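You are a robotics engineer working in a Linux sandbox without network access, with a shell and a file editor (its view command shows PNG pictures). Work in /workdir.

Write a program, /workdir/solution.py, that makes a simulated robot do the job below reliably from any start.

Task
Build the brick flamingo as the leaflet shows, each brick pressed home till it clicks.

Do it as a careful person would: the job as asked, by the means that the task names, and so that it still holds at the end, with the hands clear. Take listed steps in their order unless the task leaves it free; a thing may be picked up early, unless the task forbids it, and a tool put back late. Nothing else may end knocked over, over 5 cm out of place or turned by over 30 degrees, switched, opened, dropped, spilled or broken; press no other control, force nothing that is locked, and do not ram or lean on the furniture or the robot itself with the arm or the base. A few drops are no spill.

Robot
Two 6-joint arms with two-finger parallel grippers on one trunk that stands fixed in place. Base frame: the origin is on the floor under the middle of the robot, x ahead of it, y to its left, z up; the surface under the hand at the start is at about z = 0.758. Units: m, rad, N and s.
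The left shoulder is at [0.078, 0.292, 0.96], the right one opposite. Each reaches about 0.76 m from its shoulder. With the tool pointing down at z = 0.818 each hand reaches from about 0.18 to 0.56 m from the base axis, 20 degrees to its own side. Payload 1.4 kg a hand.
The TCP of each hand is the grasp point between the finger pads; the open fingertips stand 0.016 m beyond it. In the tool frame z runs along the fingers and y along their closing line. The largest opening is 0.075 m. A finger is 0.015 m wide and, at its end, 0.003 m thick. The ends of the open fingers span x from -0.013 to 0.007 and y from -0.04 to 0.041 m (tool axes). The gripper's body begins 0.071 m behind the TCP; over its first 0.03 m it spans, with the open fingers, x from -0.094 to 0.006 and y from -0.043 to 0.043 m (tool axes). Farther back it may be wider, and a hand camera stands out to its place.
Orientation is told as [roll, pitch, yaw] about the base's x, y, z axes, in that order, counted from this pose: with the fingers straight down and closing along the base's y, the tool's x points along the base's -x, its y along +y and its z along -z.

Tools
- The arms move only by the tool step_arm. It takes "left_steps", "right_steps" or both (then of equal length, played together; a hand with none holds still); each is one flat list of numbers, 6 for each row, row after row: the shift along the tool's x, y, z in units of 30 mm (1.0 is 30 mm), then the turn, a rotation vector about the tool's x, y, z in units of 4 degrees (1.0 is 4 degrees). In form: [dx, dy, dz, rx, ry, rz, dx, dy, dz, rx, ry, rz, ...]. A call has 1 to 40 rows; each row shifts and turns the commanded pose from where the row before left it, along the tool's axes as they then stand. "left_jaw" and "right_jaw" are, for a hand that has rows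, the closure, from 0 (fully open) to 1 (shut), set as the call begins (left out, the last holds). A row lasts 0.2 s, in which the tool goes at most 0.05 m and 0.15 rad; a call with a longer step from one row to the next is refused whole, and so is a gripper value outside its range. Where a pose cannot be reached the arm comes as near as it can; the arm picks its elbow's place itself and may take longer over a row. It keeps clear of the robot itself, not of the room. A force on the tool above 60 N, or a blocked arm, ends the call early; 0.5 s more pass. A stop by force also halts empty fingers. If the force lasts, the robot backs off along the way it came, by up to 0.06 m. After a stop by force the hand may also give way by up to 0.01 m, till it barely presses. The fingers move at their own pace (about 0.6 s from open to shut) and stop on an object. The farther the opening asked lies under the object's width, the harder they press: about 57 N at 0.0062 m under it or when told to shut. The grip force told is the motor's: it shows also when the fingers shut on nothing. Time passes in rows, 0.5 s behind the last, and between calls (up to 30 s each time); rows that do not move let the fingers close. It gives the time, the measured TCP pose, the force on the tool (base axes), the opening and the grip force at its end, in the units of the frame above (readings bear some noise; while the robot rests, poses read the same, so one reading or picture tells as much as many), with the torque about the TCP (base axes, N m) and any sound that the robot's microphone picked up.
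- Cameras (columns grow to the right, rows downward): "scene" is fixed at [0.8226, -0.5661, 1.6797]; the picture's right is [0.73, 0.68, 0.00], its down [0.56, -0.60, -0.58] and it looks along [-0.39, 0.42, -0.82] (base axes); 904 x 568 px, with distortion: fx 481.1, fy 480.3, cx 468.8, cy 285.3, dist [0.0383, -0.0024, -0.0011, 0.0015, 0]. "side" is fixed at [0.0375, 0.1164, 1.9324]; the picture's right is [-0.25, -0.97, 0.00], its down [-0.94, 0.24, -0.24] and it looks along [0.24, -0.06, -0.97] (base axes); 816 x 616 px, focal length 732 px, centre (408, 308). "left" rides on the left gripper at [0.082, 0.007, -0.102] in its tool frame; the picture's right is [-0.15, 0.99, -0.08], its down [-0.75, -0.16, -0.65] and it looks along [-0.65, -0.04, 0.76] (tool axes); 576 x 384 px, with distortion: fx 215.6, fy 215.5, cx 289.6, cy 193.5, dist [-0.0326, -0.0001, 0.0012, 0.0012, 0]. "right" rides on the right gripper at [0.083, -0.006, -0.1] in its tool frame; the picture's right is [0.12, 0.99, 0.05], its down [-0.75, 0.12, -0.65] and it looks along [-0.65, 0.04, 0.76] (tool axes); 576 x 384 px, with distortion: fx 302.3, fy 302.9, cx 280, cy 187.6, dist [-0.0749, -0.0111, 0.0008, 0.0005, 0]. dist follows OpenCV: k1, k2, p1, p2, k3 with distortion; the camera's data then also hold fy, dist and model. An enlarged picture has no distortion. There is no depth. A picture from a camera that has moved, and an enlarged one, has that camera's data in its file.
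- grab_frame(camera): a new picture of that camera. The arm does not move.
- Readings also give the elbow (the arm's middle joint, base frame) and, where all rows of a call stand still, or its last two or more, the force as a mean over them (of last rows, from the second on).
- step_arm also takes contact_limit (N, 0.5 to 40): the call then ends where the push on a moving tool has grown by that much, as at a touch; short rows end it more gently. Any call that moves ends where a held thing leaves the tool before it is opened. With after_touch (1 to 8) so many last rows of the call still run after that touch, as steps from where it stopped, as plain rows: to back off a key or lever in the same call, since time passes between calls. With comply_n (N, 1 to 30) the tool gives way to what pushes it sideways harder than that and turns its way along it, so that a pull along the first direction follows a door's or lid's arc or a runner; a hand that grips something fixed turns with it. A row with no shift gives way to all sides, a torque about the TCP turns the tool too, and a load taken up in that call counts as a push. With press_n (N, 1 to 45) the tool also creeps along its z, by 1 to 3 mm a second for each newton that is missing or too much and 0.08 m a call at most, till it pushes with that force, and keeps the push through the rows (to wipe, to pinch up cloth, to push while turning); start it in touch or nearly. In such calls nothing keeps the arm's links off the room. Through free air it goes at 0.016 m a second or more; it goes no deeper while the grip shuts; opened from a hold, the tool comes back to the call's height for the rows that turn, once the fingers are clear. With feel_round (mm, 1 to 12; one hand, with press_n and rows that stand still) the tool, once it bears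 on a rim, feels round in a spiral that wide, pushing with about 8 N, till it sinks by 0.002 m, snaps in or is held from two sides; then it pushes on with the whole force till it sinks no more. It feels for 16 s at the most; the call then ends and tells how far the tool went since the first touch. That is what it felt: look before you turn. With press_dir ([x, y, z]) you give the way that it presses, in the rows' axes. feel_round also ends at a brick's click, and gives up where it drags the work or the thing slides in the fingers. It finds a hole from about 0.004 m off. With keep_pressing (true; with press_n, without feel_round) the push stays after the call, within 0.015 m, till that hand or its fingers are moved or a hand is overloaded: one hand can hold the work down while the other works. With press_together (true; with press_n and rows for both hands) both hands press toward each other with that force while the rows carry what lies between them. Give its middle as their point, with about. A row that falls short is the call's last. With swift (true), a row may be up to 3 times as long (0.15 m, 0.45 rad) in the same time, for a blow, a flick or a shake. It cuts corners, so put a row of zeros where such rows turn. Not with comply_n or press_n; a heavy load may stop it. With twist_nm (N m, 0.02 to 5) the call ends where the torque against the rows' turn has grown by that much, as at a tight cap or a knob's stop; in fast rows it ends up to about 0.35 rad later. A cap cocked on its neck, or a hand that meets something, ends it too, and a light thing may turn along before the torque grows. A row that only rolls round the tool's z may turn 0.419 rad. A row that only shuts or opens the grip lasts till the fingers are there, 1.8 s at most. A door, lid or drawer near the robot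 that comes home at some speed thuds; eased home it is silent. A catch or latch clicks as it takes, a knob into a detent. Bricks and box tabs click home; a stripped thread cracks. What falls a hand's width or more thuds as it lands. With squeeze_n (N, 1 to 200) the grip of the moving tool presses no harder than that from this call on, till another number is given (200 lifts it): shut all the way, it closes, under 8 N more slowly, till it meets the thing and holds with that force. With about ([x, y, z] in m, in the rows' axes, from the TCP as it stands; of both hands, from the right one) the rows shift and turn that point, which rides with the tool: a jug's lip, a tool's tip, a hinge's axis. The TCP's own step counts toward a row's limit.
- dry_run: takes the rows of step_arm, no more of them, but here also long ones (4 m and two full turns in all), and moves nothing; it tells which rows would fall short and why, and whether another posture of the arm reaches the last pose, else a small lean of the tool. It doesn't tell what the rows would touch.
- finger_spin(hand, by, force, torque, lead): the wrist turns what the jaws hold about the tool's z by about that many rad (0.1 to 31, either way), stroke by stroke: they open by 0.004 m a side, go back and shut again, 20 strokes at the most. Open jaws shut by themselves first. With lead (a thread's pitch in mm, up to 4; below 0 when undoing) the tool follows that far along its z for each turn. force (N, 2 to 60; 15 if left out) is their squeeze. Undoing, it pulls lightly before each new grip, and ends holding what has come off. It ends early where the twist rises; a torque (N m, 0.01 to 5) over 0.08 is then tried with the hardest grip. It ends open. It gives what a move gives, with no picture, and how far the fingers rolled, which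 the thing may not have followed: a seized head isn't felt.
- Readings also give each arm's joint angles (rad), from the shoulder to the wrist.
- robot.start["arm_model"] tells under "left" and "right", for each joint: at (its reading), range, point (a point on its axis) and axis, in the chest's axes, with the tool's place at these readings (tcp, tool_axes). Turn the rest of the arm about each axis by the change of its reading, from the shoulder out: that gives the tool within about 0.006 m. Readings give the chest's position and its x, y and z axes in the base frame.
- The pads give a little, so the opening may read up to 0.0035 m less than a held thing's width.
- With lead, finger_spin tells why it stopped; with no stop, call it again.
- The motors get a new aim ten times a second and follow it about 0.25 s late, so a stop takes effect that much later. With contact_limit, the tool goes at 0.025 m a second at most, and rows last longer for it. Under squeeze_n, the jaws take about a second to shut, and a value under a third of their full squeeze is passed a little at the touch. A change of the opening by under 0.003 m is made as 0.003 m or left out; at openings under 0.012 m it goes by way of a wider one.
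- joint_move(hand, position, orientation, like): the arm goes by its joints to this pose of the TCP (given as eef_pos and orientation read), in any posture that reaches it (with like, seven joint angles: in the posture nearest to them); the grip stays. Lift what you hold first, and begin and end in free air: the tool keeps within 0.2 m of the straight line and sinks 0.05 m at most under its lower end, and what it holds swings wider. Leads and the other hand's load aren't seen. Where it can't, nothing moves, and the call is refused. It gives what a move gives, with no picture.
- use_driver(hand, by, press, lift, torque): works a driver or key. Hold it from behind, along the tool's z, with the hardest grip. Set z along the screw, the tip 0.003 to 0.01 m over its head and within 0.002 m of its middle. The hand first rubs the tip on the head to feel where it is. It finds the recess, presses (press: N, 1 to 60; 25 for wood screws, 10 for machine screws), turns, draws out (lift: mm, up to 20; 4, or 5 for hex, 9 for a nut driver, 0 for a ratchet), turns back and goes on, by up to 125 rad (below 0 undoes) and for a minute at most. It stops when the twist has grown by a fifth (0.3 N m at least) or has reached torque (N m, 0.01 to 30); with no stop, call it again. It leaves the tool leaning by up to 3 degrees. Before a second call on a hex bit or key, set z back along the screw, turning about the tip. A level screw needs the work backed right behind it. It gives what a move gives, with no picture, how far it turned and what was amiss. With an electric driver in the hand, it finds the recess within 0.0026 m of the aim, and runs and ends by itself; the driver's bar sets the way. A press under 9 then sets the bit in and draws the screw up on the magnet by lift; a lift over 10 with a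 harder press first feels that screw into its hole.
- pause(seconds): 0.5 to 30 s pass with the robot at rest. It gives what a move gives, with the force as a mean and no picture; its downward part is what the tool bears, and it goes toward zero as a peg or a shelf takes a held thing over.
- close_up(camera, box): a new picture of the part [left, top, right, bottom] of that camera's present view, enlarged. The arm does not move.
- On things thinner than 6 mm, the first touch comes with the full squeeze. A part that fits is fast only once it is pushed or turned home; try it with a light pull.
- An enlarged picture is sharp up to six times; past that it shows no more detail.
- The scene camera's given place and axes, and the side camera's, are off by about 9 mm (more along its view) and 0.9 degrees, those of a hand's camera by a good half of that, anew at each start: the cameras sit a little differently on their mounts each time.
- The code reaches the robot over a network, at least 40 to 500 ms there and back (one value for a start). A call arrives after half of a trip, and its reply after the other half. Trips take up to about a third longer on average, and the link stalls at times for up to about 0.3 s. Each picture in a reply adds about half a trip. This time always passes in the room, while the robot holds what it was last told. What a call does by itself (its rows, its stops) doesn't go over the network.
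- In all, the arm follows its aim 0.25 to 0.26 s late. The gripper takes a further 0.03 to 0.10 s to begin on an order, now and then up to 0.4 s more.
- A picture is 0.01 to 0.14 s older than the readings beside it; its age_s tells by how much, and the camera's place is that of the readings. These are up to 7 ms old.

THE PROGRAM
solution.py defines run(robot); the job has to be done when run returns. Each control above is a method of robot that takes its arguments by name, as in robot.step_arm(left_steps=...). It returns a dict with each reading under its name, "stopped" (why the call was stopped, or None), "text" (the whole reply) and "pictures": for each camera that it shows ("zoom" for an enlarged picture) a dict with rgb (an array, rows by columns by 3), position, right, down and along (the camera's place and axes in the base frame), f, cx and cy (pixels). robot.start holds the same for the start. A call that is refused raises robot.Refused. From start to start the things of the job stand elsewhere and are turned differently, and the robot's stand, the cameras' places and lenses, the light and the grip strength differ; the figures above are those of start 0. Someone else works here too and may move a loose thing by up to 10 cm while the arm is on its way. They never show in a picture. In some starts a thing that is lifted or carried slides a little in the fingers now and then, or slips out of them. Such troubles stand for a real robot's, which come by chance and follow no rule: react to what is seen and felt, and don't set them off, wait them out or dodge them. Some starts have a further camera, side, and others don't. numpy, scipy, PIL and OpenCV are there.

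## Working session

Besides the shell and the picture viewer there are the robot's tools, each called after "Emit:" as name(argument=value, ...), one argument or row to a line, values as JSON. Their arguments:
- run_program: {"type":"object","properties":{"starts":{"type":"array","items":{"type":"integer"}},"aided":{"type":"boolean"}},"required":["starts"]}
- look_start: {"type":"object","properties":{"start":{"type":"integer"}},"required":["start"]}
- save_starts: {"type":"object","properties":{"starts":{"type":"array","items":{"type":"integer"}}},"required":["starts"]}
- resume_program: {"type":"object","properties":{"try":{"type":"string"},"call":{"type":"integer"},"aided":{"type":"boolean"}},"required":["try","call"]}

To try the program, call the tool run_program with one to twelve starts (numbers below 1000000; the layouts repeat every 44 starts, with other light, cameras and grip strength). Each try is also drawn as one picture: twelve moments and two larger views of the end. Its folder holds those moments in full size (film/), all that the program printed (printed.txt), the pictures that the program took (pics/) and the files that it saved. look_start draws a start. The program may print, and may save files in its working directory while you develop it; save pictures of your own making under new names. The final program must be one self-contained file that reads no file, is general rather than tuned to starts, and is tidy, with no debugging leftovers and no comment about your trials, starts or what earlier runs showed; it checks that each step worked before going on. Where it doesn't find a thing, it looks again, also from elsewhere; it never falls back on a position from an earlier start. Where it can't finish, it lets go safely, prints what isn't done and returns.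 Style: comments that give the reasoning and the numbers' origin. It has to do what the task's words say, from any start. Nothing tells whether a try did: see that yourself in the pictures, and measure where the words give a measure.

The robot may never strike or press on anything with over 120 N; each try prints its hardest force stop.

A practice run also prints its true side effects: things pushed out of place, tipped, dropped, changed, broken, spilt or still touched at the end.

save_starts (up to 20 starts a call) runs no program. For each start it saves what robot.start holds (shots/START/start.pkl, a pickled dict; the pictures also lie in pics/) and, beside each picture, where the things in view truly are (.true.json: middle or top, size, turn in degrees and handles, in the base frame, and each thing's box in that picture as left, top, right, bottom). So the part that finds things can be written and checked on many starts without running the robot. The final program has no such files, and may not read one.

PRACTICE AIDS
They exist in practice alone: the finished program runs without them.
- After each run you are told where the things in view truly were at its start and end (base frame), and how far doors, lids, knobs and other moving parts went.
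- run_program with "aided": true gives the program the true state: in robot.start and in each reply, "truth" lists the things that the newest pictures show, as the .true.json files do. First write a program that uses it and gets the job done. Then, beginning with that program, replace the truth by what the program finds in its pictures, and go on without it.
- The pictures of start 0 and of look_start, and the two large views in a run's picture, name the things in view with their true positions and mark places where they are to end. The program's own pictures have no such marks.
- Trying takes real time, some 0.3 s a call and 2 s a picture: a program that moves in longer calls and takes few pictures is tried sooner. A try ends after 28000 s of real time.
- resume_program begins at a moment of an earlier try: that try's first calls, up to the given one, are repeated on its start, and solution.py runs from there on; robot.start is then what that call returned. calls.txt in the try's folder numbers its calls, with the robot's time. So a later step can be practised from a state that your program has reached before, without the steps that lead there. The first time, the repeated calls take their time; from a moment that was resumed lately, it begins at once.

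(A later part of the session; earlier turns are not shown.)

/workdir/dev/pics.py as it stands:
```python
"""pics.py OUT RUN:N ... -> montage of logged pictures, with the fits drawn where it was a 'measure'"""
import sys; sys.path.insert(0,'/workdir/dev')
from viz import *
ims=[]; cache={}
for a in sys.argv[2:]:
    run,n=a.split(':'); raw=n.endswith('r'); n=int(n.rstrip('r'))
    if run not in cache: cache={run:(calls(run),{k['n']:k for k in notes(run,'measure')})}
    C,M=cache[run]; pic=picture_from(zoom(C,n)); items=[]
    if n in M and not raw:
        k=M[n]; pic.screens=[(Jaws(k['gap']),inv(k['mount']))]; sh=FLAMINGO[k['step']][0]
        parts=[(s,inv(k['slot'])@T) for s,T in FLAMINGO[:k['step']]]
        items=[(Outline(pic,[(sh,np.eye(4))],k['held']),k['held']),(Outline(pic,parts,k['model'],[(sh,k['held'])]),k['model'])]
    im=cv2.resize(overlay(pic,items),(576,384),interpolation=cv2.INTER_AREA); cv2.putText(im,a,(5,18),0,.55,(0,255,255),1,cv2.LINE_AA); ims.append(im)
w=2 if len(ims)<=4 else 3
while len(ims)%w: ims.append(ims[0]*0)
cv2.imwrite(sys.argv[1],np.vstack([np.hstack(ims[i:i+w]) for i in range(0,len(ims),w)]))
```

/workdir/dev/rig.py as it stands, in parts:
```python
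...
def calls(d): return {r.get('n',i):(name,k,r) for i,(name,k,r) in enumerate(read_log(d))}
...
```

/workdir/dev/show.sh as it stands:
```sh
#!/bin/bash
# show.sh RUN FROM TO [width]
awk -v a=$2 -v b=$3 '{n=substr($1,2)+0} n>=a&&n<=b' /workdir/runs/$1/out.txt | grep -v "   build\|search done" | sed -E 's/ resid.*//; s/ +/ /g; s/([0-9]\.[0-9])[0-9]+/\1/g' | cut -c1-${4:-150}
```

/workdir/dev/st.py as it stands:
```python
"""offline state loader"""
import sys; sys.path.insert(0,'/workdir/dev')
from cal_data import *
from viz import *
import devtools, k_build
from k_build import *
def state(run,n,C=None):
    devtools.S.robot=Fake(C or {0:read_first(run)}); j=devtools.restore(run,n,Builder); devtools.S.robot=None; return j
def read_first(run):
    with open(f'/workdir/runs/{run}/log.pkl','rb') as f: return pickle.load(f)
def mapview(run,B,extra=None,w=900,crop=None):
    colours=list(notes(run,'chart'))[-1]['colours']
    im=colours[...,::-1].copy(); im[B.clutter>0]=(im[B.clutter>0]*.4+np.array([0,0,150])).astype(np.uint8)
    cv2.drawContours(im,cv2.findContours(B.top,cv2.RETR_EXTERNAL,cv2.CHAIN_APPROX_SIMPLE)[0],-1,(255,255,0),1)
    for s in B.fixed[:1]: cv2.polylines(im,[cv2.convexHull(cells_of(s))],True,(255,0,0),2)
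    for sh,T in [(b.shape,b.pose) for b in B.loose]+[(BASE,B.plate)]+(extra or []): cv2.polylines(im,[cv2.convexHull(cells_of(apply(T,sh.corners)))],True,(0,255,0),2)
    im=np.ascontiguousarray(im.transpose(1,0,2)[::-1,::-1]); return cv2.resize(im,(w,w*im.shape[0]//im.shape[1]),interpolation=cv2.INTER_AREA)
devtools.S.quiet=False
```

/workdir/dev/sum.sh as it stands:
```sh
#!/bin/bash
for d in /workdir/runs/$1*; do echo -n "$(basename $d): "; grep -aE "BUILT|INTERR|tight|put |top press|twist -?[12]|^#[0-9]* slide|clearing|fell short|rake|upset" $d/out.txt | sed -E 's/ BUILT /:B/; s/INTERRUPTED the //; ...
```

Emit:
run_program(
  starts=[42,86],
)

```text
start 42: the program ran to its end; ended at 1151 s after 879 calls; force stops 0; side effects: flamingo on the floor; flamingo tray l was pushed out of place; picture: runs/052_start42/film.png
truly, at the start (base frame, m): light blue base plate middle [0.491, 0.002, 0.764], turned -112.0 degrees; light green two-by-two building plate middle [0.565, 0.254, 0.769], turned -130.0 degrees; orange round brick middle [0.459, 0.43, 0.771], turned 99.0 degrees; orange round brick middle [0.616, 0.048, 0.771], turned -38.0 degrees; orange round brick middle [0.591, 0.182, 0.776], turned -127.0 degrees; orange round brick middle [0.358, 0.022, 0.771], turned 96.0 degrees; pink two-by-six brick middle [0.712, 0.338, 0.771], turned -103.0 degrees; pink two-by-four brick middle [0.745, -0.373, 0.771], turned -51.0 degrees; white two-by-two sloped brick middle [0.399, 0.256, 0.771], turned -33.0 degrees; pink round brick middle [0.418, -0.304, 0.776], turned -153.0 degrees; red two-by-two sloped brick middle [0.519, -0.391, 0.776], turned 32.0 degrees; pink round brick middle [0.308, -0.261, 0.771], turned 88.0 degrees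; pink two-by-three brick middle [0.343, -0.18, 0.771], turned -68.0 degrees; white one-by-two brick middle [0.444, -0.144, 0.771], turned 67.0 degrees; black two-by-two sloped brick middle [0.493, 0.19, 0.776], turned -41.0 degrees; pink two-by-two building plate middle [0.322, -0.56, 0.764], turned 16.0 degrees
truly, at the end (base frame, m): light blue base plate middle [0.447, 0.026, 0.764], turned -112.0 degrees; light green two-by-two building plate middle [0.453, -0.045, 0.771], turned -112.0 degrees; orange round brick middle [0.441, 0.011, 0.796], turned 68.0 degrees; orange round brick middle [0.459, 0.056, 0.796], turned -22.0 degrees; orange round brick middle [0.459, 0.056, 0.777], turned 68.0 degrees; orange round brick middle [0.441, 0.011, 0.777], turned -22.0 degrees; pink two-by-six brick middle [0.447, 0.026, 0.816], turned 68.0 degrees; pink two-by-four brick middle [0.745, -0.373, 0.771], turned -51.0 degrees; white two-by-two sloped brick middle [-0.238, 1.421, 0.005], turned -93.0 degrees; pink round brick middle [0.418, -0.304, 0.776], turned -153.0 degrees; red two-by-two sloped brick middle [0.519, -0.391, 0.776], turned 32.0 degrees; pink round brick middle [0.308, -0.261, 0.771], turned 88.0 degrees; pink two-by-three brick middle [0.343, -0.18, 0.771], turned -68.0 degrees; white one-by-two brick middle [0.444, -0.144, 0.771], turned 67.0 degrees; black two-by-two sloped brick middle [0.43, 0.288, 0.776], turned -65.0 degrees; pink two-by-two building plate middle [0.322, -0.56, 0.764], turned 16.0 degrees
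Not finished, as no white slope was found. Still to go on: white slope, pink 2x4 brick, pink round brick, red slope, pink round brick, pink 2x3 brick, white 1x2 brick, black slope, pink 2x2 plate.

start 86: the program ran to its end; ended at 1717 s after 865 calls; force stops 0; side effects: none; picture: runs/052_start86/film.png
truly, at the start (base frame, m): light blue base plate middle [0.491, 0.002, 0.764], turned -112.0 degrees; light green two-by-two building plate middle [0.565, 0.254, 0.769], turned -130.0 degrees; orange round brick middle [0.459, 0.43, 0.771], turned 99.0 degrees; orange round brick middle [0.616, 0.048, 0.771], turned -38.0 degrees; orange round brick middle [0.591, 0.182, 0.776], turned -127.0 degrees; orange round brick middle [0.358, 0.022, 0.771], turned 96.0 degrees; pink two-by-six brick middle [0.712, 0.338, 0.771], turned -103.0 degrees; pink two-by-four brick middle [0.745, -0.373, 0.771], turned -51.0 degrees; white two-by-two sloped brick middle [0.399, 0.256, 0.771], turned -33.0 degrees; pink round brick middle [0.418, -0.304, 0.776], turned -153.0 degrees; red two-by-two sloped brick middle [0.519, -0.391, 0.776], turned 32.0 degrees; pink round brick middle [0.308, -0.261, 0.771], turned 88.0 degrees; pink two-by-three brick middle [0.343, -0.18, 0.771], turned -68.0 degrees; white one-by-two brick middle [0.444, -0.144, 0.771], turned 67.0 degrees; black two-by-two sloped brick middle [0.493, 0.19, 0.776], turned -41.0 degrees; pink two-by-two building plate middle [0.322, -0.56, 0.764], turned 16.0 degrees
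truly, at the end (base frame, m): light blue base plate middle [0.453, 0.022, 0.764], turned -111.0 degrees; light green two-by-two building plate middle [0.459, -0.049, 0.771], turned -111.0 degrees; orange round brick middle [0.447, 0.007, 0.796], turned 69.0 degrees; orange round brick middle [0.465, 0.052, 0.796], turned -21.0 degrees; orange round brick middle [0.464, 0.052, 0.777], turned 69.0 degrees; orange round brick middle [0.447, 0.008, 0.777], turned -21.0 degrees; pink two-by-six brick middle [0.453, 0.022, 0.816], turned -111.0 degrees; pink two-by-four brick middle [0.459, 0.037, 0.835], turned 69.0 degrees; white two-by-two sloped brick middle [0.442, -0.007, 0.835], turned -111.0 degrees; pink round brick middle [0.465, 0.052, 0.873], turned 69.0 degrees; red two-by-two sloped brick middle [0.453, 0.022, 0.854], turned -111.0 degrees; pink round brick middle [0.465, 0.052, 0.854], turned -111.0 degrees; pink two-by-three brick middle [0.468, 0.06, 0.892], turned -111.0 degrees; white one-by-two brick middle [0.463, 0.045, 0.912], turned 159.0 degrees; black two-by-two sloped brick middle [0.471, 0.067, 0.912], turned 69.0 degrees; pink two-by-two building plate middle [0.466, 0.052, 0.924], turned 159.0 degrees
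```

```bash
cd /workdir && dev/sum.sh 052; grep -n "BUILT 5" runs/052_start42/out.txt; N=$(grep "BUILT 5" runs/052_start42/out.txt | awk '{print substr($1,2)+0}'); dev/show.sh 052_start42 $N $((N+330)) 170 | head -150
```

```text
052_start42: 123 slide|197:B1|229:B2|261:B3|263 orange round brick is no longer there|295:B4|299 orange round brick is not between the fingers|314 put|349:B5|349 twist 28|351 pink 2x6 brick lies otherwise than was thought|353 rake left pink 2x6 brick|370 rake left pink 2x6 brick|388 rake left pink 2x6 brick|407 twist 28|428 put|428    tight path 96.7|434 twist 15|434    tight path 219|436 pink 2x6 brick lies otherwise than was thought|453 put|492:B6|494 white slope is no longer there
052_start86: 111 slide|161:B1|163 orange round brick lies otherwise than was thought|191:B2|202 put|237:B3|271:B4|307:B5|307 rake left pink 2x6 brick|324 rake left pink 2x6 brick|341 twist 28|343 pink 2x6 brick lies otherwise than was thought|345 rake left pink 2x6 brick|360 twist 28|372 put|425:B6|427 white slope lies otherwise than was thought|464:B7|464 twist 28|466    tight path 38.4|470 pink 2x4 brick is not between the fingers|472 rake right pink 2x4 brick|472    tight path 74.1|506 put|545:B8|549 pink round brick lies otherwise than was thought|588:B9|603 put|658:B10|693:B11|728:B12|776:B13|780 black slope lies otherwise than was thought|796 put|831:B14|863:B15
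225:#349 BUILT 5
#349 left [1.6 0.5 1.1 0.3 0.4 0.1]
#349 BUILT 5
#349 -- state, built 5 t 698 cpu 50.9
#349 plan (28.8)
#349 pick left pink 2x6 brick [713 343 758] lean [51] twist 28 pad [32 -0.0 23] [-0.1 1.3 -1.0 -0.9 0.6 0.7]
#351 again pink 2x6 brick 0.5 False [2.0 0.1 4.2] 0.7 () 104
#351 hindrance 4.0 1.1
#351 INTERRUPTED the pink 2x6 brick lies otherwise than was thought
#353 -- state, built 5 t 709 cpu 54.3
#353 plan (inf)
#353 rake left pink 2x6 brick [715 343 762] [-21 -21 0.0] [0.0 1.2 -0.7 -1.0 -0.1 -1.7]
#355 again pink 2x6 brick 0.7 True [-0.6 -0.1 -2.4] 0.4 () 296
#357 down 0.9 [-0.8 -0.2 -1.2] [1.3 0.0 5.5]
#362 settled [0.8 0.1 -0.6]
#363 hooked [0.5 -0.9 0.1]
#368 left brick 0.8 [-1.2 -0.7 -2.2 -1.5 -0.4 4.5]
#370 again pink 2x6 brick 0.8 True [7.5 9.7 0.3] 0.1 ((pink 2x6 brick 303)) 303
#370 -- state, built 5 t 737 cpu 58.7
#370 plan (inf)
#370 rake left pink 2x6 brick [700 331 758] [-7.7 29 0.0] [0.0 1.1 -0.6 -1.0 0.2 1.9]
#372 again pink 2x6 brick 0.9 True [-1.3 4.3 -1.2] 0.5 () 354
#374 down 0.9 [-0.1 -0.8 0.0] [1.1 1.5 1.9]
#380 settled [0.2 -0.0 0.5]
#381 hooked [1.0 -1.0 -0.2]
#386 left brick 1 [1.6 -0.5 -0.4 -1.6 2.0 2.8]
#388 again pink 2x6 brick 0.8 True [6.8 -18 1.9] 0.7 ((pink 2x6 brick 367) (pink 2x6 brick 367)) 367
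#388 -- state, built 5 t 773 cpu 63.4
#388 plan (inf)
#388 rake left pink 2x6 brick [698 346 759] [-15 -26 0.0] [0.2 1.3 -0.8 -1.3 -0.7 0.9]
#390 again pink 2x6 brick 0.8 True [1.1 0.6 -1.5] 1.2 ((pink 2x6 brick 290)) 290
#392 down 0.8 [-1.3 0.1 -0.0] [1.6 1.0 2.2]
#399 settled [-0.1 0.9 -0.6]
#400 hooked [-0.0 -1.8 -0.9]
#405 left brick 0.8 [1.7 1.6 -0.5 -0.4 -0.8 -2.0]
#407 again pink 2x6 brick 0.8 True [10 8.2 -0.3] 1.4 ((pink 2x6 brick 363)) 364
#407 -- state, built 5 t 804 cpu 67.9
#407 plan (28)
#407 pick left pink 2x6 brick [693 329 757] lean [51] twist 28 pad [0.0 0.0 23] [-0.1 1.3 -1.0 -0.8 0.7 0.8]
#409 again pink 2x6 brick 0.7 False [1.8 4.2 2.2] 0.9 () 180
#411 down 0.5 [2.6 2.4 0.7] [-2.1 -1.4 1.4]
#415 settled [-6.2 -1.5 -12]
#416 gently 54.2 [-4.9 1.5 -9.5]
#421 gently 55 [-6.0 3.7 -9.2]
#425 gently 49.1 [-9.6 3.3 -12]
#426 HEARD thud
#428 hold 0.6 [23 2.3 17 1.9 -27 -5.3] 33.5
#428 deliver [inf inf] inf
#428 put back
#428 tight path 96.7
#434 left brick 0.5 [9.1 -0.2 0.3 4.4 1.6 2.8]
#434 -- state, built 5 t 877 cpu 75.1
#434 plan (16.7)
#434 pick left pink 2x6 brick [665 324 770] lean [40] twist 15 pad [32 -0.0 20] [-0.0 1.1 -0.7 -0.6 0.1 -2.0]
#434 tight path 219
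#436 again pink 2x6 brick 0.8 True [6.1 32 -12] 0.8 () 241
#436 hindrance -0 7
#436 INTERRUPTED the pink 2x6 brick lies otherwise than was thought
#438 -- state, built 5 t 893 cpu 77.9
#438 plan (13.6)
#438 pick left pink 2x6 brick [671 356 758] lean [38] twist 0 pad [32 -0.0 23] [-0.0 1.2 -0.8 -0.7 0.5 0.9]
#440 again pink 2x6 brick 0.9 True [0.6 0.8 1.3] 0.6 ((pink 2x6 brick 314)) 314
#442 down 0.9 [-1.7 -1.3 -2.1] [2.4 1.3 5.3]
#449 settled [1.9 0.8 4.2]
#450 gently 30.8 [1.2 -0.0 3.8]
#453 hold 0.8 [0.6 -0.1 -3.2 -0.8 0.1 -0.2] 30.4
#453 deliver [inf inf] 6.7
#453 put left pink 2x6 brick [534 276 760] 120
#455 hold 0.8 [0.1 0.0 -0.0 0.2 -0.0 0.1] 30.4
#456 landed [-4.8 -2.3 6.9 -0.9 1.0 -0.6]
#460 left brick 0.9 [-0.7 -3.6 -1.3 -2.3 3.0 -1.4]
#460 -- state, built 5 t 938 cpu 81
#460 plan (1.1)
#460 pick left pink 2x6 brick [540 274 769] lean [0.0] twist 0 pad [8.0 -0.0 13] [-0.1 1.0 -0.5 -0.4 0.0 -0.9]
#462 again pink 2x6 brick 0.8 True [1.9 -0.9 -1.6] 5.1 () 371
#464 down 0.8 [0.5 1.8 -0.3] [-1.4 -1.9 2.4]
#467 settled [0.0 1.1 -0.4]
#468 gently 31.6 [0.0 0.3 -0.4]
#471 hold 0.8 [-0.5 -0.0 1.2 0.0 -0.0 0.3] 30.8
#471 deliver [0.3 6.4] inf
#473 attach left pink 2x6 brick [-0.6 0.9 -0.4 -0.4 -0.0 -1.2] lean 0.0
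#475 hold 0.7 [0.1 -0.0 0.1 0.0 0.0 -0.0] 30.8
#476 measure 0.8 0.8 off [-0.2 -0.3 33 0.1 -0.1 0.2] slip [-0.0 -0.0 -0.0] place [-0.1 0.7 -1.4 -0.1] F 0.4
#478 measure 0.8 0.8 off [0.7 0.6 12 -0.1 -0.1 -0.2] slip [0.0 -0.0 0.0] place [-0.4 0.1 0.4 0.0] F 0.8
#478 hover 0 miss 3.7 [1.2 3.2 4.1 0.7 -0.4 -0.3]
#480 measure 0.8 0.8 off [-1.0 -0.8 6.8 -0.1 0.3 -0.1] slip [0.0 -0.0 0.0] place [0.4 -0.2 0.2 0.0] F 1.1
#480 hover 1 miss 1.1 [-1.1 0.0 4.1 0.2 0.2 -0.1]
#482 measure 0.8 0.8 off [0.2 -1.4 7.8 -0.4 0.1 0.1] slip [0.0 -0.0 -0.0] place [-0.5 0.2 -0.4 0.0] F 0.9
#482 hover 2 miss 0.4 [0.2 -0.2 4.1 0.0 0.0 0.1]
#483 landed
#484 measure 0.8 0.9 off [-0.1 -0.6 4.5 -0.2 -0.6 0.1] slip [0.0 -0.0 0.0] place [0.5 -0.0 -0.4 -0.0] F 6.6
#485 press 12 
#486 measure 0.8 0.8 off [0.3 -0.1 2.7 0.1 0.0 0.0] slip [-0.0 0.0 0.0] place [-0.3 -0.2 0.5 0.0] F 4.9
#487 press 26 click
#488 measure 0.8 0.8 off [-0.0 0.0 0.1 0.0 -0.5 0.0] slip [-0.0 0.0 -0.0] place [0.2 -0.2 0.0 -0.0] F 3.8
#492 left [-0.0 0.3 1.1 0.1 0.4 0.1]
#492 BUILT 6
#492 -- state, built 6 t 1034 cpu 85.8
#492 plan (1.3)
#492 pick left white slope [398 258 760] lean [0.0] twist 0 pad [-3.0 0.0 13] [-0.1 0.6 0.2 -0.9 0.0 -0.4]
#494 again white slope 0.0 False [-2.0 -8.5 18] 7.3 () -28.2
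#494 INTERRUPTED the white slope is no longer there
#496 -- state, built 6 t 1041 cpu 86.3
#498 new black slope [428 288 762] -66.6 6.0
#552 again red slope 0.8 True [0.6 -1.3 1.6] 1.1 ((red slope 128)) 128
#554 again white 1x2 brick 0.7 True [-2.0 1.7 0.4] 1.3 ((white 1x2 brick 115)) 115
#558 again black slope 0.0 False [-3.0 -9.3 31] 19.2 () -69.7
#560 again black slope 0.7 True [0.7 4.2 -0.0] 0.4 ((black slope 143)) 143
```

View /workdir/runs/052_start42/film.png

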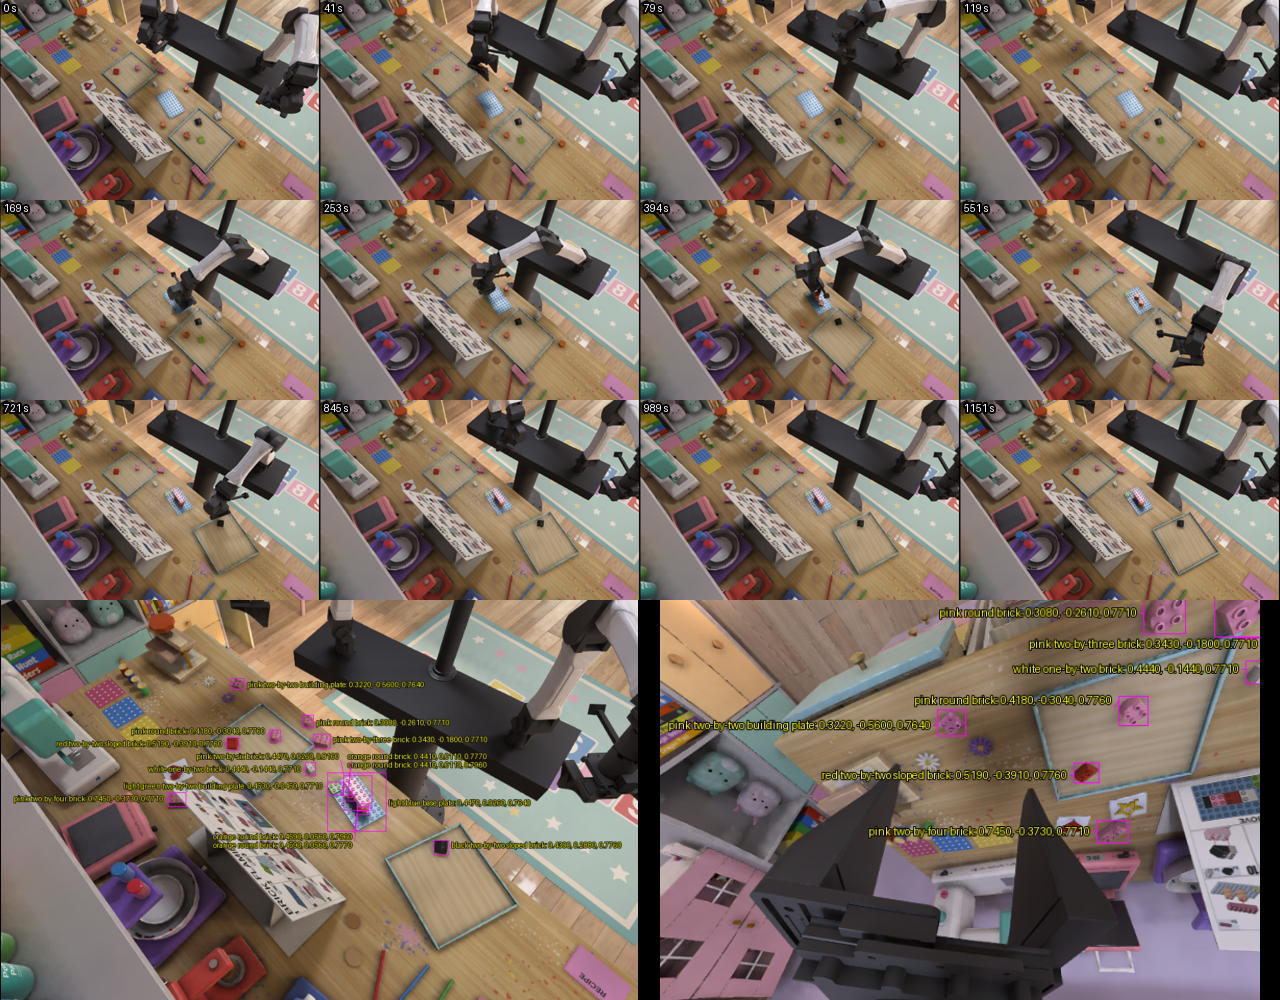

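```bash
cd /workdir && cat src/e_arm.py
```

```text
from d_find import *


# ----------------------------------------------------------------------------
# An arm with its hand camera
# ----------------------------------------------------------------------------

WIDEST = 75 * MM
ROW_UNITS = np.repeat([30 * MM, 4 * DEG], 3)
# Measured on the arm: how far each joint trails its command while it slides
# (rad), and how hard it pushes for a given lead (N m / rad).
FRICTION = np.array([4.3, 14, 9, 6, 7, 8]) * 1e-3
STIFFNESS = np.array([80, 80, 80, 10, 10, 10])
# Drawn in and 0.25 m over the table, the hand is clear of everything on it.
HOME = np.array([0, -0.08, 0.13, -0.2, 0, 0])
# The middle of what the camera sees past the fingers lies this far off the tool's z.
CLEAR_VIEW = 21 * DEG
# Middle and half size of the beam that carries the arms, of a shoulder and of the mast, from pictures.
TRUNK = np.array([[(0, 0, 0.83), (0.16, 0.432, 0.03)], [(0, 0.3, 1), (0.115, 0.045, 0.2)],
                  [(0, 0, 1.3), (0.03, 0.03, 0.45)]])
# Points 15 mm under the wrist's motors, from where their axes cross (tool axes, unrolled).
WRIST = lattice(np.linspace(-0.09, 0.035, 6), [-0.033, 0, 0.033], [0.045])
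KEEP_OFF = 20 * MM        # the robot refuses to go much nearer to itself


class Interrupted(Exception):
    """A step did not go as planned; look again and plan anew."""


def zoom_box(data, points, margin):
    """The part of a camera's view that shows these points (in the camera's frame)."""
    size = np.array(np.shape(data["rgb"])[1::-1], float)
    lens = np.array([[data["f"], 0, data["cx"]], [0, data.get("fy", data["f"]), data["cy"]], [0, 0, 1]])
    ahead = np.c_[np.clip(points[:, :2] / np.maximum(points[:, 2:], 1e-3), -1.4, 1.4), np.ones(len(points))]
    pixels = cv2.projectPoints(ahead, np.zeros(3), np.zeros(3), lens,
                               np.array(data.get("dist", np.zeros(5)), float))[0][:, 0]
    low, high = np.clip(pixels.min(0), 0, size), np.clip(pixels.max(0), 0, size)
    half = size * np.clip(margin * ((high - low) / size).max(), 1 / 6, 1) / 2
    middle = np.clip((low + high) / 2, half, size - half)
    return [float(v) for v in np.r_[middle - half, middle + half]]


def ball(middle, radius):
    return middle + radius * np.vstack([np.eye(3), -np.eye(3)])


def around(shape, T, margin):
    return np.vstack([ball(corner, margin) for corner in apply(T, shape.corners)])


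def near_trunk(points):
    """For each point, from 0 where it keeps off the robot's trunk to 1 where it touches."""
    near, out = points[..., 0] < TRUNK[0, 1, 0] + KEEP_OFF, np.zeros(points.shape[:-1])
    beyond = np.maximum(np.abs(np.abs(points[near])[:, None] - TRUNK[:, 0]) - TRUNK[:, 1], 0)
    out[near] = np.maximum(1 - np.linalg.norm(beyond, axis=-1).min(-1) / KEEP_OFF, 0)
    return out


class FixedCamera:
    def __init__(self, robot, name):
        self.robot, self.name, self.lens = robot, name, robot.start["pictures"][name]
        self.camera = told_frame(self.lens)

    def look(self, points, margin=1.0):
        box = zoom_box(self.lens, apply(inv(self.camera), points), margin)
        return picture_from(self.robot.close_up(camera=self.name, box=box)["pictures"]["zoom"], self.camera)


class Arm:
    """Poses are true ones: the readings corrected by the joints' zero errors."""

    def __init__(self, robot, hand):
        self.robot, self.hand, self.side = robot, hand, 1 if hand == "left" else -1
        self.model, self.chest = robot.start["arm_model"][hand], np.array(robot.start["chest position"])
        self.told = self.kin = Kinematics(self.model, self.chest)     # as the robot reckons, and as calibrated
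        self.range = self.kin.limits.T + [[0.02], [-0.02]]
        self.range[0, 2] = 9 * DEG - self.kin.fore_angle      # the elbow stays short of straight
        self.offsets, self.sounds = np.zeros(6), []
        self.note(robot.start)
        self.first = self.sent = self.read     # the joint angles at the start, and the commanded ones
        self.adrift = False                    # whether a stop has moved that command
        self.lens = robot.start["pictures"][hand]
        self.mount = inv(self.pose) @ told_frame(self.lens)
        self.glare = np.mean(picture_from(self.lens).legible < 1)     # the share of its picture that is burnt out
        self.held = None                       # a Brick, with its pose in the tool's frame

    def note(self, reply):
        rotation = Rotation.from_euler("xyz", reply[self.hand + "_orientation"]).as_matrix()
        # The pose is told in finer steps than the joint angles are.
        self.read = self.told.inverse(frame(rotation, reply[self.hand + "_eef_pos"]) @ FINGERS_DOWN)
        self.gap, self.posture = reply[self.hand + "_finger_gap"], list(reply[self.hand + "_joint angles"])
        # A joint clicks as it goes home, and pops as it springs.
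        self.sounds += re.findall("click|pop", str(reply.get("heard")))
        self.clicks, self.pops = self.sounds.count("click"), self.sounds.count("pop")
        if reply.get("heard") and reply["heard"] != "click": trace("   HEARD", reply["heard"])  # DEV
        self.force = np.array(reply.get(self.hand + "_mean force", reply[self.hand + "_wrist_force"]))  # DEV
        self.reply = reply  # DEV

    @property
    def joints(self):
        return self.read + self.offsets

    @property
    def pose(self):
        return self.kin.forward(self.joints)

    @property
    def camera(self):
        return self.pose @ self.mount

    def ease(self, T):
        """How far (rad) the joints stay from their limits, and the elbow from
        straight, at a tool pose or a stack of them; negative out of reach."""
        q = self.kin.inverse(T) - self.offsets
        room = np.minimum(q - self.kin.limits[:, 0], self.kin.limits[:, 1] - q).min(-1)
        # Near a straight elbow or a wrist bent right aside, small steps of the
        # tool need large ones of the joints.
        return np.minimum.reduce([room, (q[..., 2] + self.kin.fore_angle - 10 * DEG) / 2,
                                  65 * DEG - np.abs(q[..., 4])])

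    def hull(self, *gaps):
        """Points on the underside of the hand as it goes between these openings."""
        inner, outer = min(gaps) / 2, max(gaps) / 2
        z, far, thick = np.array(Finger.SECTIONS[::-1]).T * MM
        points = []
        for level in np.array([16, 9, 1, -9, -22, -40]) * MM:
            back, across = np.interp(level, z, far), np.linspace(inner, outer + np.interp(level, z, thick), 2 + (level > 0))
            points.append(lattice(np.linspace(back, 7 * MM, int(-back / (15 * MM)) + 2), [*-across, *across], [level]))
        wide = max(50 * MM, outer + 30 * MM)
        return np.vstack(points + [
            lattice([-0.085], [-wide, -inner, inner, wide], [-0.046]),                     # finger carriers
            lattice(np.linspace(-0.1, 0.012, 5), np.linspace(-wide, wide, 5), [-0.06]),    # rack
            lattice([-0.1, 0.012], [-0.05, 0, 0.05], [-0.09]),
            self.mount[:3, 3] - np.outer([0.03, 0.055], EX),                               # camera stalk
            apply(self.mount, lattice([-0.016, 0.016], [-0.016, 0.016], [-0.028, 0.003]))])

    def bulk(self, *gaps):
        """The same from the present opening on, and with what the hand holds."""
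        load = [apply(self.held.pose, self.held.shape.sole)] if self.held else []
        return np.vstack([self.hull(self.gap, *gaps)] + load)

    def placed(self, poses, points):
        """Where points of the hand lie at these tool poses, and with them those of the wrist, which doesn't roll along."""
        wrists = poses @ shift(*self.kin.wrist_in_tool) @ spin(EZ, self.kin.inverse(poses)[..., 5])
        return np.concatenate([apply(poses, points), apply(wrists, WRIST)], -2)

    def above(self, T, height):
        """The pose that far over T, or as far as the arm gets; beside the trunk, aslant."""
        rises = height * lattice([0, 0.3, 0.6], [0], [1])
        rise = rises[near_trunk(self.placed(T, self.bulk()) + rises[:, None]).max(1).argmin()]
        poses = np.array([shift(*share * rise) @ T for share in np.linspace(1, 0, 12)])
        return poses[np.minimum(self.ease(poses), 0.01).argmax()]

    def send(self, commands, step, gap=None, **options):
        """Go through these commanded joint angles in rows of about step metres."""
        path = [self.sent]
        for command in np.clip(commands, *self.range):
            probes = self.kin.forward(np.linspace(path[-1], command, 7))
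            pace = max(max(norm(v[:3]) / step, norm(v[3:]) / min(4 * step, 0.13))
                       for v in map(to_twist, inv(probes[:-1]) @ probes[1:]))
            path.extend(np.linspace(path[-1], command, int(6 * pace) + 2)[1:])
        aims = self.told.forward(np.array(path))
        rows = np.array([to_twist(T) / ROW_UNITS for T in inv(aims[:-1]) @ aims[1:]])
        if gap is not None:
            options[self.hand + "_jaw"] = float(np.clip(1 - gap / WIDEST, 0, 1))
            options.setdefault("squeeze_n", 200)           # lifts an earlier limit
        for first in range(0, len(rows), 40):
            options[self.hand + "_steps"] = rows[first:first + 40].ravel().tolist()
            reply = self.robot.step_arm(**options)
            self.note(reply)
            trouble = reply["stopped"] or [key for key in reply if "out of reach" in key]
            if trouble:
                self.sent, self.adrift = self.read, True
                raise Interrupted(f"the {self.hand} arm stopped: {trouble}")
        self.sent = path[-1]

    def leading(self, path):
        """Commands for a path of true joint angles: each joint leads by its friction."""
        commands, before, lead = [], self.joints, np.zeros(6)
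        for q in path:
            moves = np.abs(q - before) > 0.2 * FRICTION
            lead, before = np.where(moves, np.sign(q - before) * FRICTION, lead), np.where(moves, q, before)
            commands.append(q - self.offsets + lead)
        return commands

    def follow(self, path, step=35 * MM, **options):
        self.send(self.leading(path), step, **options)

    def glide(self, *poses, step=12 * MM, **options):
        """Take the tool along straight lines through these poses."""
        self.follow(self.kin.inverse(straight_way(self.pose, *poses)), step, **options)

    def bearing(self, T, point):
        """The extra lead of the joints for each newton of pushing down at a
        point. Shared out like this, it neither tilts nor shifts the soft hand."""
        return self.kin.torques(self.kin.inverse(T), point, -EZ) / STIFFNESS

    def push(self, rest, force, point):
        """Press down for a moment, from and back to the command rest. This has to fit in one
        call, as one that ends under a heavy load counts as blocked. A push in
        which a joint springs, often the one that has just clicked, is repeated."""
        for force in np.linspace(force, max(force, 0.7 * force + 13), 3):
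            deep, clicks, pops = rest + force * self.bearing(self.pose, point), self.clicks, self.pops
            twist = to_twist(inv(self.told.forward(rest)) @ self.told.forward(deep))
            try:
                self.send([rest, deep, deep, deep, rest], max(7 * MM, norm(twist[:3]) / 14, norm(twist[3:]) / 56))
            except Interrupted as why:       # the jolt of a brick that snaps home can set off the force stop
                trace("   push stopped", why)  # DEV
                self.send([self.read], 10 * MM)
            if self.pops == pops or self.clicks - clicks > self.pops - pops and self.sounds[-1] == "click":
                return
            trace("   push again")  # DEV

    def grip(self, gap):
        self.send([self.sent] * 2, 10 * MM, gap)

    def settle(self, T, tolerance):
        """Nudge the joints that friction left short till the tool is at T. The
        friction is made up for little by little, or a stretched arm would overshoot."""
        nudged = 0
        for _ in range(7):
            off = norm((self.pose - T)[:3, 3])
            if off < tolerance or nudged > 30 * MM:          # by then something stands in the way
                break
            miss, lead, nudged = self.kin.inverse(T) - self.joints, self.sent - self.read, nudged + off
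            extra = np.sign(miss) * np.clip(0.6 * FRICTION - np.sign(miss) * lead, 0, 0.6 * FRICTION)
            self.send([self.sent + (miss + extra) * (np.abs(miss) > 0.12 * FRICTION)], 10 * MM)

    def anchor(self):
        """Rows count from the commanded pose, which is unknown after a stop;
        a joint move to where the hand is sets it anew."""
        aim = self.told.forward(self.read)
        angles = Rotation.from_matrix((aim @ FINGERS_DOWN)[:3, :3]).as_euler("xyz")
        try:
            reply = self.robot.joint_move(hand=self.hand, position=aim[:3, 3].tolist(),
                                          orientation=angles.tolist(), like=self.posture)
        except self.robot.Refused as why:
            trace("anchor refused", why)  # DEV
            return
        self.sent, self.adrift = self.read, False
        self.note(reply)

    def look(self, points, margin=1.1):
        """A hand-camera picture, enlarged round these points of the room."""
        box = zoom_box(self.lens, apply(inv(self.camera), points), margin)
        data = self.robot.close_up(camera=self.hand, box=box)["pictures"]["zoom"]
        return picture_from(data, self.camera, [(Jaws(self.gap), inv(self.mount))])

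    def find_fingers(self):
        """Measure how the camera sits on the hand from the open fingers' outline."""
        parts = [(Jaws(self.gap), np.eye(4))]
        picture = self.look(apply(self.pose, parts[0][0].edges(None)[0]), 1.25)
        picture.screens = []
        told = inv(self.mount)
        guesses = [Outline(picture, parts, shift(z=depth) @ told).slide(shift(z=depth) @ told, 16 * MM, 4)
                   for depth in np.arange(-24, 25, 2) * MM]
        fits = (Fit(picture, parts, guess, prior=(told, belief(5 * MM, 0.5 * DEG)), blur=6)
                for _, guess in sorted(guesses, key=lambda guess: -guess[0]))
        fit = best_fit(fits, 1.0)
        trace(self.hand, "fingers", fit.score, to_twist(told @ inv(fit.pose)) / np.repeat([MM, DEG], 3))  # DEV
        # The long edges alone, with the tips missed, would score two thirds.
        if fit.score > 0.85:
            self.mount = inv(fit.pose)
        return fit.score > 0.85
```

```bash
cd /workdir && cat > /tmp/tw.py <<'E'
import glob,re
for f in sorted(glob.glob('/workdir/runs/0[3-5]*/out.txt')):
    cur=None
    for l in open(f):
        l=re.sub(r' +',' ',l.strip())
        m=re.match(r'#(\d+) pick (\w+) (.*?) \[.*lean \[(.*?)\] twist (\S+)',l)
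        if m:
            if cur and cur[1]: print(cur[0],' | '.join(cur[1]))
            cur=[f.split('/')[3]+' #%s %s lean %.0f tw %.0f:'%(m[1],m[3],float(m[4]),float(m[5])),[]] if float(m[5])>1 else None
        elif cur:
            if ' settled' in l and 'top' not in l: cur[1].append('s'+re.sub(r'(\.\d)\d+',r'\1',l.split('settled')[1]))
            elif 'gently' in l: cur[1].append('g '+l.split()[2][:4])
            elif ' hold ' in l: cur[1].append('h '+l.split()[-1][:4]); print(cur[0],' | '.join(cur[1])); cur=None
            elif 'INTERRUPTED' in l:
                if cur[1]: print(cur[0],' | '.join(cur[1]),'INT')
                cur=None
E
python3 /tmp/tw.py | grep " g " | cut -c1-170 | tail -90
```

```text
041_start135 #307 white slope lean 25 tw 15: s [-0.2 0.2 -1.9] | g 38.4 | h 32.1
041_start140 #317 pink 2x6 brick lean 18 tw 15: s [-0.0 0.8 -0.9] | g 40.7 | h 32.8
041_start144 #686 pink 2x3 brick lean 15 tw 15: s [-1.1 -0.8 -2.1] | g 41.4 | h 32.4
041_start145 #685 white 1x2 brick lean 38 tw 28: s [-1.0 -0.3 -0.0] | g 46.2 | h 34.3
042_start148 #476 red slope lean 15 tw 15: s [-0.7 0.3 -1.3] | g 33 | h 32.9
042_start149 #293 pink 2x6 brick lean 15 tw 15: s [0.0 0.1 -0.2] | g 33.4 | h 32.8
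042_start149 #526 red slope lean 0 tw 28: s [-1.5 -0.1 -1.8] | g 47.3 | h 36.9
042_start151 #657 black slope lean 40 tw 15: s [2.7 0.3 0.9] | g 32.3 | h 31
042_start152 #527 red slope lean 18 tw 15: s [-0.7 -0.7 -2.5] | g 33.8 | h 33.4
042_start153 #819 red slope lean 15 tw 15: s [-0.6 0.4 0.3] | g 32.3 | h 31.7
042_start155 #920 pink 2x6 brick lean 15 tw 15: s [-0.2 -0.4 2.1] | g 32.1 | h 31.8
042_start156 #301 pink 2x6 brick lean 15 tw 15: s [1.3 -0.6 3.0] | g 34.1 | h 32.5
042_start156 #374 white slope lean 51 tw 28: s [-2.7 0.4 -4.8] | g 36.3 | h 30.4
043_start149 #280 pink 2x6 brick lean 15 tw 15: s [-0.8 -0.9 -1.0] | g 33.3 | h 32.9
043_start163 #476 red slope lean 38 tw 28: s [-0.6 1.7 2.5] | g 32.8 | h 30.4
044_start155 #111 white 1x2 brick lean 51 tw 28: s [-0.6 -1.6 -3.5] | g 20.1 | h 14.7
044_start155 #324 pink 2x6 brick lean 15 tw 15: s [-0.0 0.4 0.5] | g 33.9 | h 33
044_start165 #324 pink 2x6 brick lean 53 tw 15: s [-0.6 -0.4 -1.1] | g 32.9 | h 31.3
044_start179 #312 white slope lean 30 tw 14: s [-0.8 0.0 -1.7] | g 31.4 | h 31.1
045_start184 #309 pink 2x6 brick lean 15 tw 15: s [-0.2 0.3 -0.9] | g 32.8 | h 31.2
045_start189 #625 white 1x2 brick lean 30 tw 28: s [0.0 -0.1 -0.1] | g 39.5 | h 34.4
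045_start192 #476 red slope lean 15 tw 15: s [1.7 0.0 3.1] | g 29.6 | h 29.3
045_start195 #623 black slope lean 40 tw 15: s [-0.8 -1.1 -2.2] | g 34.3 | h 30.9
050_start209 #340 pink 2x6 brick lean 47 tw 15: s [0.7 -0.1 -1.9] | g 34.8 | h 31.7
050_start233 #614 white 1x2 brick lean 30 tw 28: s [-1.2 0.3 0.2] | g 39.7 | h 34.2
050_start239 #773 black slope lean 40 tw 15: s [0.4 -0.4 -0.6] | g 32.5 | h 32.2
050_start243 #294 pink 2x6 brick lean 18 tw 15: s [0.8 -0.1 -0.5] | g 32.5 | h 31.6
050_start243 #599 white 1x2 brick lean 18 tw 15: s [0.3 0.0 -0.7] | g 17.1 | h 16.8
050_start244 #434 white slope lean 45 tw 28: s [-2.6 0.7 -1.0] | g 39.3 | h 31.5
050_start251 #431 red slope lean 45 tw 28: s [-0.4 0.1 -0.9] | g 37.8 INT
052_start42 #407 pink 2x6 brick lean 51 tw 28: s [-6.2 -1.5 -12] | g 54.2 | g 55 | g 49.1 | h 33.5
052_start86 #360 pink 2x6 brick lean 51 tw 28: s [-0.6 -0.7 1.9] | g 31.1 | h 30.4
```

```bash
cd /workdir && cat > /tmp/a.py <<'E'
import sys; sys.path.insert(0,'/workdir/dev')
from st import *
np.set_printoptions(precision=3,suppress=True,linewidth=170)
C=calls('052_start42')
for n in range(408,428):
    c=C[n]; r=c[-1] if isinstance(c,tuple) else c
    if n==408: print(type(c), [type(x) for x in c] if isinstance(c,(tuple,list)) else c.keys())
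    try:
        r=c['reply'] if 'reply' in c else r
        print(n,np.array(r['left_eef_pos']),np.array(r['left_joint angles']),r['left_wrist_force'],r['left_finger_gap'])
    except Exception as e: print(n,'-')
E
python3 /tmp/a.py; cat dev/leads.py; python3 dev/pics.py /tmp/m.png 052_start42:355 052_start42:409 052_start42:411 052_start42:428
```

```text
<class 'tuple'> [<class 'str'>, <class 'dict'>, <class 'dict'>]
408 [0.69  0.316 0.827] [0.117 1.358 0.    0.414 0.796 2.321 0.846] [3.7, 0.1, 0.3] 0.0608
409 -
410 [0.691 0.323 0.794] [0.106 1.424 0.    0.407 0.749 2.327 0.859] [4.5, -0.7, 0.3] 0.0608
411 -
412 [0.688 0.33  0.784] [0.103 1.492 0.    0.307 0.803 2.354 0.855] [-2.1, 0.5, 4.9] 0.0608
413 [0.688 0.326 0.784] [0.108 1.506 0.    0.281 0.813 2.351 0.852] [1.3, 0.2, 3.4] 0.0608
414 [0.688 0.328 0.783] [0.103 1.504 0.    0.281 0.815 2.344 0.85 ] [1.7, -0.1, 5.5] 0.0608
415 [0.687 0.323 0.78 ] [0.108 1.515 0.    0.265 0.831 2.332 0.852] [0.5, 0.1, 6.3] 0.0608
416 [0.688 0.326 0.783] [0.11  1.552 0.    0.197 0.852 2.365 0.852] [-2.5, 0.3, 4.3] 0.0542
417 [0.688 0.326 0.782] [0.112 1.55  0.    0.201 0.85  2.365 0.852] [-1.6, -0.3, 3.0] 0.0612
418 [0.696 0.324 0.802] [0.11  1.484 0.    0.271 0.801 2.358 0.852] [-1.1, -1.1, 6.4] 0.0616
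419 [0.686 0.332 0.782] [0.096 1.496 0.    0.298 0.815 2.339 0.846] [-0.4, 0.0, 10.4] 0.0612
420 [0.686 0.328 0.782] [0.103 1.494 0.    0.302 0.817 2.339 0.85 ] [3.4, 0.2, 9.0] 0.0616
421 [0.687 0.328 0.783] [0.108 1.536 0.    0.229 0.843 2.368 0.859] [0.8, 0.3, 2.0] 0.055
422 [0.686 0.328 0.782] [0.108 1.525 0.    0.246 0.838 2.367 0.853] [-0.1, -2.0, 2.7] 0.0608
423 [0.685 0.333 0.783] [0.099 1.501 0.    0.291 0.82  2.36  0.848] [1.0, -0.5, 5.4] 0.0608
424 [0.684 0.325 0.78 ] [0.108 1.524 0.    0.248 0.855 2.339 0.855] [0.5, 0.3, 5.4] 0.0612
425 [0.683 0.328 0.78 ] [0.115 1.525 0.    0.258 0.84  2.391 0.862] [-0.3, -0.7, 4.7] 0.0491
426 [0.687 0.328 0.79 ] [0.112 1.489 0.    0.302 0.812 2.389 0.869] [-3.7, 0.6, 5.9] 0.0335
427 [0.688 0.329 0.791] [0.112 1.499 0.    0.279 0.82  2.396 0.869] [2.5, -0.2, 4.5] 0.0335
"""leads.py RUN:N ... -> command leads and joint moves (mrad) over the calls before N"""
import sys; sys.path.insert(0,'/workdir/dev')
from st import *
def history(run,C=None):
    C=C or calls(run); n0=min(k['n'] for k in notes(run,'state')); j=state(run,n0); out={}
    for n in sorted(C):
        if n<=n0: continue
        name,k,r=C[n]
        for a in j.arms:
            if name=='joint_move' and k['hand']==a.hand: a.sent=a.read; a.note(r)
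            if name=='step_arm' and a.hand+'_steps' in k:
                T=a.told.forward(a.sent); rows=np.reshape(k[a.hand+'_steps'],(-1,6))
                for row in rows: T=T@from_twist(row*ROW_UNITS)
                s0,r0=a.sent,a.read; a.sent=a.told.inverse(T); a.note(r)
                out[n]=dict(hand=a.hand,rows=len(rows),s0=s0,r0=r0,s1=a.sent,r1=a.read)
                if r['stopped']: a.sent=a.read
    return out
if __name__=='__main__':
  for a in sys.argv[1:]:
    run,N=a.split(':'); N=int(N); H=history(run); print(a)
    for n in range(N-5,N+1):
        if n in H:
            h=H[n]; f=lambda v:' '.join('%6.1f'%x for x in v*1e3)
            print(n,h['rows'],'push',f(h['s1']-h['r0']),'| moved',f(h['r1']-h['r0']),'| lead',f(h['s1']-h['r1']))
```

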